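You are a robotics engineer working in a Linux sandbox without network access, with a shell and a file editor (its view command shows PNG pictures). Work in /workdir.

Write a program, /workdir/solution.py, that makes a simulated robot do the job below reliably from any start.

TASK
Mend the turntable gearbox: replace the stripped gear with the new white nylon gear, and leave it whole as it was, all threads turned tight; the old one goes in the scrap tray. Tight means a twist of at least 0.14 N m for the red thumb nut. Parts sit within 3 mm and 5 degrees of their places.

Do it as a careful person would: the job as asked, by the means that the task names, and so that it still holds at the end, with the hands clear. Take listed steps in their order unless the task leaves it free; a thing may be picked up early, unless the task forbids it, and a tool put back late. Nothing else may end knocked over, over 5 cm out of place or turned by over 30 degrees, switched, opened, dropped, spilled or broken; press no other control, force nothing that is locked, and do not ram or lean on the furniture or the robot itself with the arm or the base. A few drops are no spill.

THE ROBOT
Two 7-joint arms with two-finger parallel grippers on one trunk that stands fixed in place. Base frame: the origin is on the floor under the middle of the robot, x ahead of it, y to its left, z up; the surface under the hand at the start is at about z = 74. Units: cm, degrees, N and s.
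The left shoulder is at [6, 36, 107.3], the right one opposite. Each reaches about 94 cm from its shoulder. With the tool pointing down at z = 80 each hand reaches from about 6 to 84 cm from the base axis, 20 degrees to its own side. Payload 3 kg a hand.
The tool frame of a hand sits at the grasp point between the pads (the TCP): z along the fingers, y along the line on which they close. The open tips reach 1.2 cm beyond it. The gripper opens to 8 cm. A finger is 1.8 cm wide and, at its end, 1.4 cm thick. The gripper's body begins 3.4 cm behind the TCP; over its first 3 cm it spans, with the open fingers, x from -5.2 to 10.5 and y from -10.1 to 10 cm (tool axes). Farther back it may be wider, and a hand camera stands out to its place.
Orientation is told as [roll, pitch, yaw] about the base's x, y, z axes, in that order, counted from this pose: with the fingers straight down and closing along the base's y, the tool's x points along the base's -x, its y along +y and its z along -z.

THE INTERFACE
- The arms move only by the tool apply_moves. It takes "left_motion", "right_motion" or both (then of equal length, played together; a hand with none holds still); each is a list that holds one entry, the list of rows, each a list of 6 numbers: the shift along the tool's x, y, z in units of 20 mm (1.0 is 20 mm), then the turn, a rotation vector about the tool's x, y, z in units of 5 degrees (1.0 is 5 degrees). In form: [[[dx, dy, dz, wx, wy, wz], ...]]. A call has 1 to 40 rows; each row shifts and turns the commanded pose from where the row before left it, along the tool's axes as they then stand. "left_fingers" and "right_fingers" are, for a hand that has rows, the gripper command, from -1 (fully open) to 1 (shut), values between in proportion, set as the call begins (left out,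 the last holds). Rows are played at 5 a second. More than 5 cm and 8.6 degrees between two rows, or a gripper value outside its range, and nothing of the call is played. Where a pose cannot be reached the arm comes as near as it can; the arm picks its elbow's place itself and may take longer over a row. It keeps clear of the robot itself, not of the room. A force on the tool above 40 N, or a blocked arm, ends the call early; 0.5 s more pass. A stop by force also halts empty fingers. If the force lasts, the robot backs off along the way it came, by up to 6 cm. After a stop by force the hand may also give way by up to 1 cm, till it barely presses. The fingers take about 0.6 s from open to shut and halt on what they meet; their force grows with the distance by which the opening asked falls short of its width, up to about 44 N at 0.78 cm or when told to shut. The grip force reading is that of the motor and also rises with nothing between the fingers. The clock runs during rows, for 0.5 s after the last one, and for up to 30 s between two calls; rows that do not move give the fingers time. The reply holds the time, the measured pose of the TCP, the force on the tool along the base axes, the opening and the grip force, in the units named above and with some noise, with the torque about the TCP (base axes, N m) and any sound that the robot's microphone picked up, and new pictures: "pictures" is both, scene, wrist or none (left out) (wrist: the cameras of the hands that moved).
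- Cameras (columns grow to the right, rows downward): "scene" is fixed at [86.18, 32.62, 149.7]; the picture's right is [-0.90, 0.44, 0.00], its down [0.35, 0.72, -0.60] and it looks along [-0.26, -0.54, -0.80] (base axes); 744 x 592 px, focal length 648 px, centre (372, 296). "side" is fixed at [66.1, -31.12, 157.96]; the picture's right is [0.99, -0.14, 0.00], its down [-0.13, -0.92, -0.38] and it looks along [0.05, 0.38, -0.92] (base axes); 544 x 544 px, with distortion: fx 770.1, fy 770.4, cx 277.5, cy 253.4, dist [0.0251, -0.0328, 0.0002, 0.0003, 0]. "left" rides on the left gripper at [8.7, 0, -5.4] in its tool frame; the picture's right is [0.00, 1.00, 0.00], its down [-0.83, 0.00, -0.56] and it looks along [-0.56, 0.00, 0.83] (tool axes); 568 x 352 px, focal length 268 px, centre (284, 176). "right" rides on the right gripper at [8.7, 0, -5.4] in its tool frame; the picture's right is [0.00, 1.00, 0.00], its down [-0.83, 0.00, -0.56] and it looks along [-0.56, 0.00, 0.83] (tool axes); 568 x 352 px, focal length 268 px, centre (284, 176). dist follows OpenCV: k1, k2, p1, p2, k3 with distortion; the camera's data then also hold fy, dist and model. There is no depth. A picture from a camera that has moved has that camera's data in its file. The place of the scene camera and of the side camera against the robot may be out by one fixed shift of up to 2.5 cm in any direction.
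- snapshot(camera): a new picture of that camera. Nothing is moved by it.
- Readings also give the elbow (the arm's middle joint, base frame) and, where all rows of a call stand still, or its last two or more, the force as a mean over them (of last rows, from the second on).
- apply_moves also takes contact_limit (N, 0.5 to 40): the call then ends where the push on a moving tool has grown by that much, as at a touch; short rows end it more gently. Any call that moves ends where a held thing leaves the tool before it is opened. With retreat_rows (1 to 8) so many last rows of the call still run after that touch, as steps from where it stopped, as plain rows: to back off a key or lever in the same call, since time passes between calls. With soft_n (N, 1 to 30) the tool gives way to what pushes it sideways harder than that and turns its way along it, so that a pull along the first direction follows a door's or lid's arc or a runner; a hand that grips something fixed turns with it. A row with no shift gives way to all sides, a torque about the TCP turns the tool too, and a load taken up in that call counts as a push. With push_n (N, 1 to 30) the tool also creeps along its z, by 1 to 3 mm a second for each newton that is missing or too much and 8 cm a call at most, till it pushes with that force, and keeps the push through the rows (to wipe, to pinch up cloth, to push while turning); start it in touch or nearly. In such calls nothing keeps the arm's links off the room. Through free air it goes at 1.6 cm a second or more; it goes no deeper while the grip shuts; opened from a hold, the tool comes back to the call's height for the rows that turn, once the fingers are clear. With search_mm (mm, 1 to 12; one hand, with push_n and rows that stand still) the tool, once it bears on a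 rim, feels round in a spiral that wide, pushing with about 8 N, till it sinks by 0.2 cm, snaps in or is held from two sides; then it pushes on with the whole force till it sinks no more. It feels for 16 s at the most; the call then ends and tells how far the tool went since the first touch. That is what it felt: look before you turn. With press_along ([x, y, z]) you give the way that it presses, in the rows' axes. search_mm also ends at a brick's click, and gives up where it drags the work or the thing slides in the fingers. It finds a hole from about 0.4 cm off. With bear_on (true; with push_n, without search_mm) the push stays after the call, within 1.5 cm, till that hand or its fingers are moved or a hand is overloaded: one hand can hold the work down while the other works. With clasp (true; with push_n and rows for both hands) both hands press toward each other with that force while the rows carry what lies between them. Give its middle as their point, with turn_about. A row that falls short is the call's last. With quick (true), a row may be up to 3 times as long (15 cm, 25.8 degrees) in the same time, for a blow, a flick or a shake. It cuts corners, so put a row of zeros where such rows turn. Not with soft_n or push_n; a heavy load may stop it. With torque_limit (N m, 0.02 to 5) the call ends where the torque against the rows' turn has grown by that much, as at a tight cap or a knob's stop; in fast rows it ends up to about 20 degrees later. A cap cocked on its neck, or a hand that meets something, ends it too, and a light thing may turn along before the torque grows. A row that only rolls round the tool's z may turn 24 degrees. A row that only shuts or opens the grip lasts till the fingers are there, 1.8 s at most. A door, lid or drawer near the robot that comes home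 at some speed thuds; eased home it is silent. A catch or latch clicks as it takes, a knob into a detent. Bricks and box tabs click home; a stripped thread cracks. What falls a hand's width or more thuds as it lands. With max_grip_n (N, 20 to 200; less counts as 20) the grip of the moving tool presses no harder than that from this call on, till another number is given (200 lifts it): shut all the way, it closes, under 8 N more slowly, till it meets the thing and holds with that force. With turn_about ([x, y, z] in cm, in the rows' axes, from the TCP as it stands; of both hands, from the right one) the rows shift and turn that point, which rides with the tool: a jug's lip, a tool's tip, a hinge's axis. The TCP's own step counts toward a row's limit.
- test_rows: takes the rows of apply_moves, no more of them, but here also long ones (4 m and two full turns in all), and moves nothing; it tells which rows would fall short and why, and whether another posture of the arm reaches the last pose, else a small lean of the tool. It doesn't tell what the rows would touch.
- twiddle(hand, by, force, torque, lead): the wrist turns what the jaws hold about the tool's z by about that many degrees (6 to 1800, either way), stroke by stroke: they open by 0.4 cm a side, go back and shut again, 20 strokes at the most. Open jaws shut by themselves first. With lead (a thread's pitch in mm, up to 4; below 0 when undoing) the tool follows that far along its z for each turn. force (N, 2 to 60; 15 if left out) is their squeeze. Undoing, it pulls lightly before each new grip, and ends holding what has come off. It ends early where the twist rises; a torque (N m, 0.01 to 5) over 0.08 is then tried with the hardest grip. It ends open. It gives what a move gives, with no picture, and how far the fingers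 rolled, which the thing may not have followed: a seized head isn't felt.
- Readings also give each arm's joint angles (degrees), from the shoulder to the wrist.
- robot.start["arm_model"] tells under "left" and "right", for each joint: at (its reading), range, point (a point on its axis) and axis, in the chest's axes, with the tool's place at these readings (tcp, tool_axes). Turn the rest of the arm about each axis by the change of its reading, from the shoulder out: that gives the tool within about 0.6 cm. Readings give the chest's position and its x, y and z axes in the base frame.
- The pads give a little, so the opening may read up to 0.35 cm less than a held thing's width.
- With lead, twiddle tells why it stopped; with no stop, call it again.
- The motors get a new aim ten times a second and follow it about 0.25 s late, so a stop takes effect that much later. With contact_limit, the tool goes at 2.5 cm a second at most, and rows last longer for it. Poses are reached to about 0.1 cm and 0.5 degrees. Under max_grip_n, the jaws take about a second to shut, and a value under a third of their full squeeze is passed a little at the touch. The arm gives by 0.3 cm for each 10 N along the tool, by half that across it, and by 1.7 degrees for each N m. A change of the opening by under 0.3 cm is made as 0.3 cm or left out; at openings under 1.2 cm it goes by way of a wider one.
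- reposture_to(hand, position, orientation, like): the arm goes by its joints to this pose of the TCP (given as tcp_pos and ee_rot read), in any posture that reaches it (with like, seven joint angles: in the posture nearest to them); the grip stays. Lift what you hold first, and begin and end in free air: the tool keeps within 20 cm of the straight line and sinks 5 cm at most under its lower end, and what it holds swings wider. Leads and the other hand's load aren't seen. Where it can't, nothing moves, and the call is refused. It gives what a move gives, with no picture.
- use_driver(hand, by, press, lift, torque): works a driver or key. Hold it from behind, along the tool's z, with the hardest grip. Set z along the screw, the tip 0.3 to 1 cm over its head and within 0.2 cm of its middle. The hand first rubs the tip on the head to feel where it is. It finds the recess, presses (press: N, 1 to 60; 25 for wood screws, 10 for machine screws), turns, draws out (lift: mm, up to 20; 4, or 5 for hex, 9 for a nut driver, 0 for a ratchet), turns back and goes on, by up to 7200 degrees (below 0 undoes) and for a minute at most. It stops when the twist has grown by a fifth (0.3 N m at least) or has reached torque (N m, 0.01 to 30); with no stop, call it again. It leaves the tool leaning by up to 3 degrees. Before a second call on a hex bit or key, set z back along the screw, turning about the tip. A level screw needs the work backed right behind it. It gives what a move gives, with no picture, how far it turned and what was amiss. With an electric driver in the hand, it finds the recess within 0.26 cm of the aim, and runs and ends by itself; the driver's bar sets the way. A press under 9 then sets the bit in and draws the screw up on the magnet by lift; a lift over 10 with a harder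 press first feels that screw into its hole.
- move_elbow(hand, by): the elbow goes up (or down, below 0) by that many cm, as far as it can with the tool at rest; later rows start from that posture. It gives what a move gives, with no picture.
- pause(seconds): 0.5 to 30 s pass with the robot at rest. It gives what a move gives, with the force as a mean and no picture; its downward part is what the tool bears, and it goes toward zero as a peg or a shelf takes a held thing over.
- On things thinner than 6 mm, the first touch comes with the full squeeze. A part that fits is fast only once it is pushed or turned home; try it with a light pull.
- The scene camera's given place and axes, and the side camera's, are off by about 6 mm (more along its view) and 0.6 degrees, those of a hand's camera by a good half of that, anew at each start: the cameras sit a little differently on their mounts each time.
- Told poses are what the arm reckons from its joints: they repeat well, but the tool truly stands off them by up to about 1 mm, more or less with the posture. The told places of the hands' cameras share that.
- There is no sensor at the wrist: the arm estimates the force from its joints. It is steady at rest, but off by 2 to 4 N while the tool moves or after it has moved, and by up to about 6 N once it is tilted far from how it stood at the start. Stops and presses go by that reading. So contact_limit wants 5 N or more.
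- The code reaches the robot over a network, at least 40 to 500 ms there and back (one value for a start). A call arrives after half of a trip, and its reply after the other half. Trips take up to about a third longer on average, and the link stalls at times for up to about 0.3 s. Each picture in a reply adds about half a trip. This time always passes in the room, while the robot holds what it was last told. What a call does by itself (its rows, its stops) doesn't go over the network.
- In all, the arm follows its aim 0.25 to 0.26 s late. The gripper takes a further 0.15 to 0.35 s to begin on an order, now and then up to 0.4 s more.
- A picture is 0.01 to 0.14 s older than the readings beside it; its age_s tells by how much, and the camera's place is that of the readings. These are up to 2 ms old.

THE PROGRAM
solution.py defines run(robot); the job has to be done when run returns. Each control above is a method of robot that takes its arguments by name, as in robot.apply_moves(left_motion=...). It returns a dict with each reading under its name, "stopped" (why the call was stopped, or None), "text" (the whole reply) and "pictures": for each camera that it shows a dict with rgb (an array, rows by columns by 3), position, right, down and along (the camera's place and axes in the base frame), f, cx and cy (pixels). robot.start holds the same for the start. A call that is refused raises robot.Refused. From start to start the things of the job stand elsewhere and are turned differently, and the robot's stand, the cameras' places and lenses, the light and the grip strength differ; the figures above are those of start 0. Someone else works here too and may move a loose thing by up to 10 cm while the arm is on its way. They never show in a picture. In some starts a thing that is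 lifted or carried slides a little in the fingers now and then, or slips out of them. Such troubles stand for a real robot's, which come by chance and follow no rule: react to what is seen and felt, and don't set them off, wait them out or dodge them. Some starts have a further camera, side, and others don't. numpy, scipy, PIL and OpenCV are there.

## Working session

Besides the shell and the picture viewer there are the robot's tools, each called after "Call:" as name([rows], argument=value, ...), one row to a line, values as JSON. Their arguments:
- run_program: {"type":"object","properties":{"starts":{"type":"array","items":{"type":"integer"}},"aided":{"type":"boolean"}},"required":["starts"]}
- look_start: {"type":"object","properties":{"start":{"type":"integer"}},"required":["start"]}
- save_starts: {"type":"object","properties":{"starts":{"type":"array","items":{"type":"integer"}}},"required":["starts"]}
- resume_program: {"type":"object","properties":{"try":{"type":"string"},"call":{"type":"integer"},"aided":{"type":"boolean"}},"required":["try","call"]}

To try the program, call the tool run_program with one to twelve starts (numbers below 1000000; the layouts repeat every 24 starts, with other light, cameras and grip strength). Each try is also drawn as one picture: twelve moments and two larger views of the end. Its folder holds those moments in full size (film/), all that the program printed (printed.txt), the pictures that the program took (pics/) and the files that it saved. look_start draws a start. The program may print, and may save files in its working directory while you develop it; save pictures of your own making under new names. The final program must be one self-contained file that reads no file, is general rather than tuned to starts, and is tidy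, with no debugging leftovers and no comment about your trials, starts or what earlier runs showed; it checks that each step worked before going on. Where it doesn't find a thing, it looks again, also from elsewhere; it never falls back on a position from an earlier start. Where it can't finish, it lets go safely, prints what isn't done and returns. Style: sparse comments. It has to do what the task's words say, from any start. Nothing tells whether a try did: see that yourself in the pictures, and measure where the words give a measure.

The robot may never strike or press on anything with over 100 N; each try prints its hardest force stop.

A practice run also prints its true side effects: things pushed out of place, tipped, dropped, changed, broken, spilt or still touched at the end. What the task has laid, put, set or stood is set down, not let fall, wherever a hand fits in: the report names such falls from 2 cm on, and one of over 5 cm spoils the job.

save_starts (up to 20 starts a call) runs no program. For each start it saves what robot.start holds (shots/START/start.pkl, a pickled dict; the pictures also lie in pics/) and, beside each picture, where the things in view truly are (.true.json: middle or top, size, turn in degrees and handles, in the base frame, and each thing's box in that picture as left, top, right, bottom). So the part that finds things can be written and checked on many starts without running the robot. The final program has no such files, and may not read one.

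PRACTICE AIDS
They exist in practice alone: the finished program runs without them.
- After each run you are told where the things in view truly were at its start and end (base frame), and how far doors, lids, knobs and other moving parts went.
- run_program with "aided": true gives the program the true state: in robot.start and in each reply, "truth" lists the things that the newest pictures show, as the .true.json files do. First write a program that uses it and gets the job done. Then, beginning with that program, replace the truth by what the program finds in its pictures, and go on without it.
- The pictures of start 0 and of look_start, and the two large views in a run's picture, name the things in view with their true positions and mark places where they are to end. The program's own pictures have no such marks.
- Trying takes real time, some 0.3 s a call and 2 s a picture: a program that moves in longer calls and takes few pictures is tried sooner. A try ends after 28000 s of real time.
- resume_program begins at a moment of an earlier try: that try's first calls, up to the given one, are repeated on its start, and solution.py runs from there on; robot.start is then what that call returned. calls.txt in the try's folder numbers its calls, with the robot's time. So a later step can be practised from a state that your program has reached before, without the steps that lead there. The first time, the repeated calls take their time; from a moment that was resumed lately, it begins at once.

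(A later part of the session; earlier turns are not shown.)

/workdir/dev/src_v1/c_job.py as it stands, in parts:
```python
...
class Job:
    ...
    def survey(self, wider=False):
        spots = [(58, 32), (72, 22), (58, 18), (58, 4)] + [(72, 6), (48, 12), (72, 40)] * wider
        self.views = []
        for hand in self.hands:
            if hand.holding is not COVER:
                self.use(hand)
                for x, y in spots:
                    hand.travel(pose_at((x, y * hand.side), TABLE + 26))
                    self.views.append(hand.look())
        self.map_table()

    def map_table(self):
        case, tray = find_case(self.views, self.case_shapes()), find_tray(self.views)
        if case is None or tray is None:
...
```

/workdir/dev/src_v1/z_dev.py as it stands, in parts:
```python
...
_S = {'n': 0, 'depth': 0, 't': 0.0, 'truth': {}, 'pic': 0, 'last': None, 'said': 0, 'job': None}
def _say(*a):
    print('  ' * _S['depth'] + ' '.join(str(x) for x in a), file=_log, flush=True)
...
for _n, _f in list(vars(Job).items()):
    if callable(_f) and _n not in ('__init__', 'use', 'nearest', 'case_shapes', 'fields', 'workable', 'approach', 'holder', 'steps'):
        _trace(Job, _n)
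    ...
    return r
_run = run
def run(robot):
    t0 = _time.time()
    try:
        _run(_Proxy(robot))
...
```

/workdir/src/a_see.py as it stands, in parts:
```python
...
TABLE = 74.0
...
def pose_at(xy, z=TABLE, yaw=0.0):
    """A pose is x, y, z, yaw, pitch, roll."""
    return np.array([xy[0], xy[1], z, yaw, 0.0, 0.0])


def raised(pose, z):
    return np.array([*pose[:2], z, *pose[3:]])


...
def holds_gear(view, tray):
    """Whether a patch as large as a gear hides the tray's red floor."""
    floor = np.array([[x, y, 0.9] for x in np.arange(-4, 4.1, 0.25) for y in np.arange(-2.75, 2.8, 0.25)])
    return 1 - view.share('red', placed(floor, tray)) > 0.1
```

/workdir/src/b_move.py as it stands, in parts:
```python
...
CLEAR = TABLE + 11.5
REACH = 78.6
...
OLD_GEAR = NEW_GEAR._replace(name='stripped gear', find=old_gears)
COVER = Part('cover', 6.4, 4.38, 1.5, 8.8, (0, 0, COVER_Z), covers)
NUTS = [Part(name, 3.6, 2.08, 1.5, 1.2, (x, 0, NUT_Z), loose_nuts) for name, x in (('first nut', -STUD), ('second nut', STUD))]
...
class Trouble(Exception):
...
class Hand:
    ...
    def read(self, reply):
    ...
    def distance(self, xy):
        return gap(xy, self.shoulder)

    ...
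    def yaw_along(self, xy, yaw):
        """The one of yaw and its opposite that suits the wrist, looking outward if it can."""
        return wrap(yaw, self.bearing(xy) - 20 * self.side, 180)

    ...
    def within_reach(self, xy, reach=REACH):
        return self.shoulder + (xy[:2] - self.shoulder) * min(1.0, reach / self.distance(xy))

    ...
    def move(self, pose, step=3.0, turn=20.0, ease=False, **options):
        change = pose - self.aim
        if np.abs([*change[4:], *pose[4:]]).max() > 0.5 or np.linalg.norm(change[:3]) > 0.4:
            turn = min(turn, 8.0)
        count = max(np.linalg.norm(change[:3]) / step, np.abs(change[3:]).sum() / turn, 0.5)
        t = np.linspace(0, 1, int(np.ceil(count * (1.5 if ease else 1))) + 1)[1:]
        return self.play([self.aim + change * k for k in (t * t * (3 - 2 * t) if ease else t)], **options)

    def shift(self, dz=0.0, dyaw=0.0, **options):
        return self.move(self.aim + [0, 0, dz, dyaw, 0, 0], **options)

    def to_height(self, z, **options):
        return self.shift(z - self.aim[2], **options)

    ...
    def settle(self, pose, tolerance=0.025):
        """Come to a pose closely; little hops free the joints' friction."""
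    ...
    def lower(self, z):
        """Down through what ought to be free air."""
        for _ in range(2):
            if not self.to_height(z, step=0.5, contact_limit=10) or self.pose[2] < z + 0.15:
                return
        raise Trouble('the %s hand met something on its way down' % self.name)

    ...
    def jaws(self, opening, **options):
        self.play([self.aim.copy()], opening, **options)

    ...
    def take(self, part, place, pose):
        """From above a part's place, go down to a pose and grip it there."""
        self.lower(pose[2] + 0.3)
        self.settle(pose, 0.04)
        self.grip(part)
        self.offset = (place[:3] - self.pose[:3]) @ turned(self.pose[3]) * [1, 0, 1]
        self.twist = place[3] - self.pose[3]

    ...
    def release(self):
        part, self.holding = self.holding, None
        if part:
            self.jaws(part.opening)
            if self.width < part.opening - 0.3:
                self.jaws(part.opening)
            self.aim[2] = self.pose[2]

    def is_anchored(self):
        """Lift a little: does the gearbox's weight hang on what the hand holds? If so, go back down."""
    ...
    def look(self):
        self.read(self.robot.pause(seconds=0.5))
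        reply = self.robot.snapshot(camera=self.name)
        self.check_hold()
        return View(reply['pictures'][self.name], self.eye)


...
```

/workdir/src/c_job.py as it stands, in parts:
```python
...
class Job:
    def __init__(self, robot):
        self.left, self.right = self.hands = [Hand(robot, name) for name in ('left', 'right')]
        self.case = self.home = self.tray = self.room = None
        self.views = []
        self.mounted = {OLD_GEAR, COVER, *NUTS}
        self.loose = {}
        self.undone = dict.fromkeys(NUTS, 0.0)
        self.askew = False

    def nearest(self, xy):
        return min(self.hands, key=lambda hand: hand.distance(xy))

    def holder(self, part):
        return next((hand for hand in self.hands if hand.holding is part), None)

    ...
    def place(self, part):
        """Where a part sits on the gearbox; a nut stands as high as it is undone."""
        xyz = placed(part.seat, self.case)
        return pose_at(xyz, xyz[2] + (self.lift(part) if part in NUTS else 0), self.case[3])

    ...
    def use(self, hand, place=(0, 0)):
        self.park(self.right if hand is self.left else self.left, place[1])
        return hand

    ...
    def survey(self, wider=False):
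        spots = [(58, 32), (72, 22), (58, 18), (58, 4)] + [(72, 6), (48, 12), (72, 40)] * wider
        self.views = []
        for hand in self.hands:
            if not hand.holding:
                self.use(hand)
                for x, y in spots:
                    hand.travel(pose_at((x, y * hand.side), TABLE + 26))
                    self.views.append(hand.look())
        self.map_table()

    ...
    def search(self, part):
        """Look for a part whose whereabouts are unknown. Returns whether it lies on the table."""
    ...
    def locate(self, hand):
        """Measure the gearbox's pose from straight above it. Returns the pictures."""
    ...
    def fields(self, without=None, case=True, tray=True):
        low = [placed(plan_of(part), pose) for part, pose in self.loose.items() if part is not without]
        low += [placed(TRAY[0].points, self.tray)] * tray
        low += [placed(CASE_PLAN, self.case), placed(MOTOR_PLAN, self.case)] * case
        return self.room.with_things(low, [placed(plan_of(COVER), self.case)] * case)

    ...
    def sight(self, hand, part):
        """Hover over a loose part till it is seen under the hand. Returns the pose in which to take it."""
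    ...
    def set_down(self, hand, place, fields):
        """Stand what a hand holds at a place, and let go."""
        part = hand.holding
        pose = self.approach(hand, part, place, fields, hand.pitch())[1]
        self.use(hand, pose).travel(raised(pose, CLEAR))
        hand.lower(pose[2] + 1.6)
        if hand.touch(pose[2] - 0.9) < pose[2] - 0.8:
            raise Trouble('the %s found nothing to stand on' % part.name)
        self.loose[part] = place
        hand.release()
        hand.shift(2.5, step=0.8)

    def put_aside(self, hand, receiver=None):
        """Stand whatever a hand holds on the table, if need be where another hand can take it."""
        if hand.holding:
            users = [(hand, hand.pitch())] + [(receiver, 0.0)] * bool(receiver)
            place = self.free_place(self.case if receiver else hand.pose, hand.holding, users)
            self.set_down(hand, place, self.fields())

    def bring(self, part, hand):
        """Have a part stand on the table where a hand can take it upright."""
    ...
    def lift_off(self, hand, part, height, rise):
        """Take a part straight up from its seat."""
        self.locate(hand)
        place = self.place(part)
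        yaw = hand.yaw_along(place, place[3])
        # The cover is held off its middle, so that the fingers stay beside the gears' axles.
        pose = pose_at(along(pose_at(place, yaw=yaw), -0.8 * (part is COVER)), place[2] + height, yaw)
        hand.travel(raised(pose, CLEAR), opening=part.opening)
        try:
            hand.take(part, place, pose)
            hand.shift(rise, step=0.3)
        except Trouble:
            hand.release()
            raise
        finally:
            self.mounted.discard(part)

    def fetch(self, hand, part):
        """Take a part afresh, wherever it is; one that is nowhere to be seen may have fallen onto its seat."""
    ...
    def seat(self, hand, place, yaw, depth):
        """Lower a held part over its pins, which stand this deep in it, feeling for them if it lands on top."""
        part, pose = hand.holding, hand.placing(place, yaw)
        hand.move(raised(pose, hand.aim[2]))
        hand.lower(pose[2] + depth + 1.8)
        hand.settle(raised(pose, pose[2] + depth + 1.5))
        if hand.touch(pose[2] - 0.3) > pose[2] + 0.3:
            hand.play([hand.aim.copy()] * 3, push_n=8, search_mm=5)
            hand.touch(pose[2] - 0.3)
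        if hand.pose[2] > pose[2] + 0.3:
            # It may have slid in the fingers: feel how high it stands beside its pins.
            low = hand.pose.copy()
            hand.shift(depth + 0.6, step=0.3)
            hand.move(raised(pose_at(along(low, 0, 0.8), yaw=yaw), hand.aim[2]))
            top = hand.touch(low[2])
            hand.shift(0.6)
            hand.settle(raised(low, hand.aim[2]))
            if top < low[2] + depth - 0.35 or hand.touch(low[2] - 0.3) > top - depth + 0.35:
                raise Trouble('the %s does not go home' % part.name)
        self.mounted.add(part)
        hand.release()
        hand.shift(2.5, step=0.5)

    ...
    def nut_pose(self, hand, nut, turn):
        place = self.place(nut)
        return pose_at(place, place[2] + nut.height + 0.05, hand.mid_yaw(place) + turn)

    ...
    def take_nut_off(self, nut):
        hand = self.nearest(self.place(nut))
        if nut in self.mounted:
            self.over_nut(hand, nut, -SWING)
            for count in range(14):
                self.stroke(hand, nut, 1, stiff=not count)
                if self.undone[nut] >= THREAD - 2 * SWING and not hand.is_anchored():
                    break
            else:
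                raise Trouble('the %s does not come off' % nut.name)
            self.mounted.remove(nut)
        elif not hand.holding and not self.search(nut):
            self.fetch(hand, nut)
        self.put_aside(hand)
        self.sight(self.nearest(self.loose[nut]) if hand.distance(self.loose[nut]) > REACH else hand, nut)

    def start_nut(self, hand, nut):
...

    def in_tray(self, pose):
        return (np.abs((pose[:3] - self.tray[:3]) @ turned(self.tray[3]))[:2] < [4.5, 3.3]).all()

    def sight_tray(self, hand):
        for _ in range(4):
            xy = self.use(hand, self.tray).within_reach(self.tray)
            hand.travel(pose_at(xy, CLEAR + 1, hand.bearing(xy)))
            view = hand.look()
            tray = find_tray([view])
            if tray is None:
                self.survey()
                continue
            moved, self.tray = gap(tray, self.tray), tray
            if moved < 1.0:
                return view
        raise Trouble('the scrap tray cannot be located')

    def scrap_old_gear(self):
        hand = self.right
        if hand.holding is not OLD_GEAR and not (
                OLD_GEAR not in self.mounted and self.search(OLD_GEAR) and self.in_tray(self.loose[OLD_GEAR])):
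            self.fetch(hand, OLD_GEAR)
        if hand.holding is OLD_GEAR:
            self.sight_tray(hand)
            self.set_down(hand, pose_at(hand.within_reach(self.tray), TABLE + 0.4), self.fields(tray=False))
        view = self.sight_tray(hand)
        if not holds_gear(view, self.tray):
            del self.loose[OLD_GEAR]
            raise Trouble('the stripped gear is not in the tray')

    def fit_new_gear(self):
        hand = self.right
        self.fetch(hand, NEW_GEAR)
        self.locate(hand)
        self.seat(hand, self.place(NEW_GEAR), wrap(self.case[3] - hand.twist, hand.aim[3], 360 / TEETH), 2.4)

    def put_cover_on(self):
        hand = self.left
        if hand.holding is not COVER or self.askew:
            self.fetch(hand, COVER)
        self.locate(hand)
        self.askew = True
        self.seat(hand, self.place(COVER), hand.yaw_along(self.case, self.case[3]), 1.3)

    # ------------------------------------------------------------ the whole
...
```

```bash
cd /workdir; python - <<'E'
p='src/c_job.py'; s=open(p).read()
def rep(a,b):
    global s
    assert s.count(a)==1,(s.count(a),a)
    s=s.replace(a,b)
rep("        self.askew = False\n","")
rep("""        if hand.holding is not COVER or self.askew:
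            self.fetch(hand, COVER)
        self.locate(hand)
        self.askew = True
        self.seat(hand, self.place(COVER), hand.yaw_along(self.case, self.case[3]), 1.3)
""","""        if hand.holding is not COVER:
            self.fetch(hand, COVER)
        self.locate(hand)
        try:
            self.seat(hand, self.place(COVER), hand.yaw_along(self.case, self.case[3]), 1.3)
        except Trouble:
            self.put_aside(hand)
            raise
""")
rep("""            hand.take(part, place, pose)
            hand.shift(rise, step=0.3)
        except Trouble:
            hand.release()
            raise
        finally:
            self.mounted.discard(part)
""","""            hand.take(part, place, pose)
        finally:
            self.mounted.discard(part)
        if part in NUTS and hand.is_anchored():
            self.mounted.add(part)
            raise Trouble('the %s is on its thread' % part.name)
        hand.shift(rise, step=0.3)
""")
rep("""        try:
            hand.take(part, place, pose)
        finally:
            self.mounted.discard(part)
""","""        self.mounted.discard(part)
        hand.take(part, place, pose)
""")
rep("""        elif not hand.holding and not self.search(nut):
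            self.fetch(hand, nut)
        self.put_aside(hand)
        self.sight(self.nearest(self.loose[nut]) if hand.distance(self.loose[nut]) > REACH else hand, nut)
""","""        elif not (self.holder(nut) or self.search(nut)):
            self.fetch(hand, nut)
        self.bring(nut, hand)
        self.sight(hand, nut)
""")
rep("            if not hand.holding:\n                self.use(hand)\n","            if hand.holding is not COVER:\n                self.use(hand)\n")
rep("""        hand.lower(pose[2] + depth + 1.8)
        hand.settle(raised(pose, pose[2] + depth + 1.5))""","""        hand.lower(pose[2] + depth + 1.4)
        hand.settle(raised(pose, pose[2] + depth + 1.1))""")
rep("""        hand.lower(pose[2] + 1.6)
        hand.settle(""","XX") if 0 else None
rep("""            hand.lower(pose[2] + 1.6)
            hand.settle(raised(pose, pose[2] + 1.3))""","""            hand.lower(pose[2] + 1.5)
            hand.settle(raised(pose, pose[2] + 1.2))""")
rep("""        hand.release()
        hand.settle(self.nut_pose(hand, nut, 0), 0.05)
        firm""","""        hand.release()
        hand.settle(self.nut_pose(hand, nut, 0) + [0, 0, 0.1, 0, 0, 0], 0.05)
        firm""")
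a=s.index("    def in_tray"); b=s.index("    def sight_tray")
s=s[:a]+s[b:]
a=s.index("        if hand.holding is not OLD_GEAR and not ("); b=s.index("    def fit_new_gear")
s=s[:a]+"""        if OLD_GEAR in self.mounted or not holds_gear(self.sight_tray(hand), self.tray):
            self.fetch(hand, OLD_GEAR)
            self.sight_tray(hand)
            self.set_down(hand, pose_at(hand.within_reach(self.tray), TABLE + 0.4), self.fields(tray=False))
            del self.loose[OLD_GEAR]
            if not holds_gear(self.sight_tray(hand), self.tray):
                raise Trouble('the stripped gear is not in the tray')

"""+s[b:]
open(p,'w').write(s)

p='src/z_dev.py'; s=open(p).read()
rep("""('__init__', 'use', 'nearest', 'case_shapes', 'fields', 'workable', 'approach', 'holder', 'steps')""","""('__init__', 'use', 'nearest', 'case_shapes', 'fields', 'workable', 'approach', 'holder', 'steps', 'lift', 'place', 'park', 'nut_pose', 'attempt', 'put_aside')""")
rep("""_run = run
def run(robot):
    t0 = _time.time()
""","""_lower = Hand.lower
def _lower2(self, z):
    _lower(self, z)
    if self.holding and _S['job'] and self.holding not in _S['job'].mounted: self.look()
Hand.lower = _lower2
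_FAULTS = {}
_START = None
_run = run
def run(robot):
    global _START
    t0 = _time.time()
    _START = int(np.argmin(np.linalg.norm(np.array(_LEFTS) - robot.start['left_tcp_pos'], axis=1)))
    _say('START', _START)
""")
import re
L=[eval(re.findall(r'\[[-\d., ]*\]',l)[0]) for l in open('summ.txt') if l.startswith('==')]
s=s.replace("_FAULTS = {}\n","_LEFTS = %s\n"%L)
open(p,'w').write(s)
print(len(L))
E
cat > src/y_fault.py <<'E'
E
cat > dev/build.sh <<'E'
#!/bin/sh
cd /workdir
if [ "$1" = final ]; then cat src/a_see.py src/b_move.py src/c_job.py > solution.py; else cat src/a_see.py src/b_move.py src/c_job.py src/z_dev.py $1 > solution.py; fi
python -m py_compile solution.py && wc -l solution.py
E
rm src/y_fault.py
cat > dev/f_drop.py <<'E'

# ---- simulated slips: (part name, n-th travel while held, share of the way)
_FAULTS = {16: ('first nut', 1, 0.5), 17: ('second nut', 1, 0.8), 18: ('new gear', 1, 0.6), 19: ('cover', 1, 0.7),
           20: ('stripped gear', 1, 0.55), 21: ('cover', 1, 1.0), 22: ('first nut', 1, 0.2), 23: ('stripped gear', 1, 0.3)}
_cnt = {}
_travel = Hand.travel
def _travel2(self, pose, **o):
    f = _FAULTS.get(_START)
    if f and self.holding and self.holding.name == f[0]:
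        _cnt[f[0]] = _cnt.get(f[0], 0) + 1
        if _cnt[f[0]] == f[1]:
            if self.aim[2] < CLEAR - 0.2: self.to_height(CLEAR, step=2.0, ease=True)
            mid = self.aim + (pose - self.aim) * f[2]
            self.move(self.aim + (mid - self.aim) * 0.6, ease=True)
            part, self.holding = self.holding, None
            _say('FAULT drop', part.name)
            self.move(mid, step=1.0, opening=part.width + 0.6)
            self.holding = part
            self.jaws(0)
    _travel(self, pose, **o)
Hand.travel = _travel2
E
python dev/lint.py; dev/build.sh dev/f_drop.py
```

```text
24
undefined set()
no attr set()
unused set()
1305 solution.py
```

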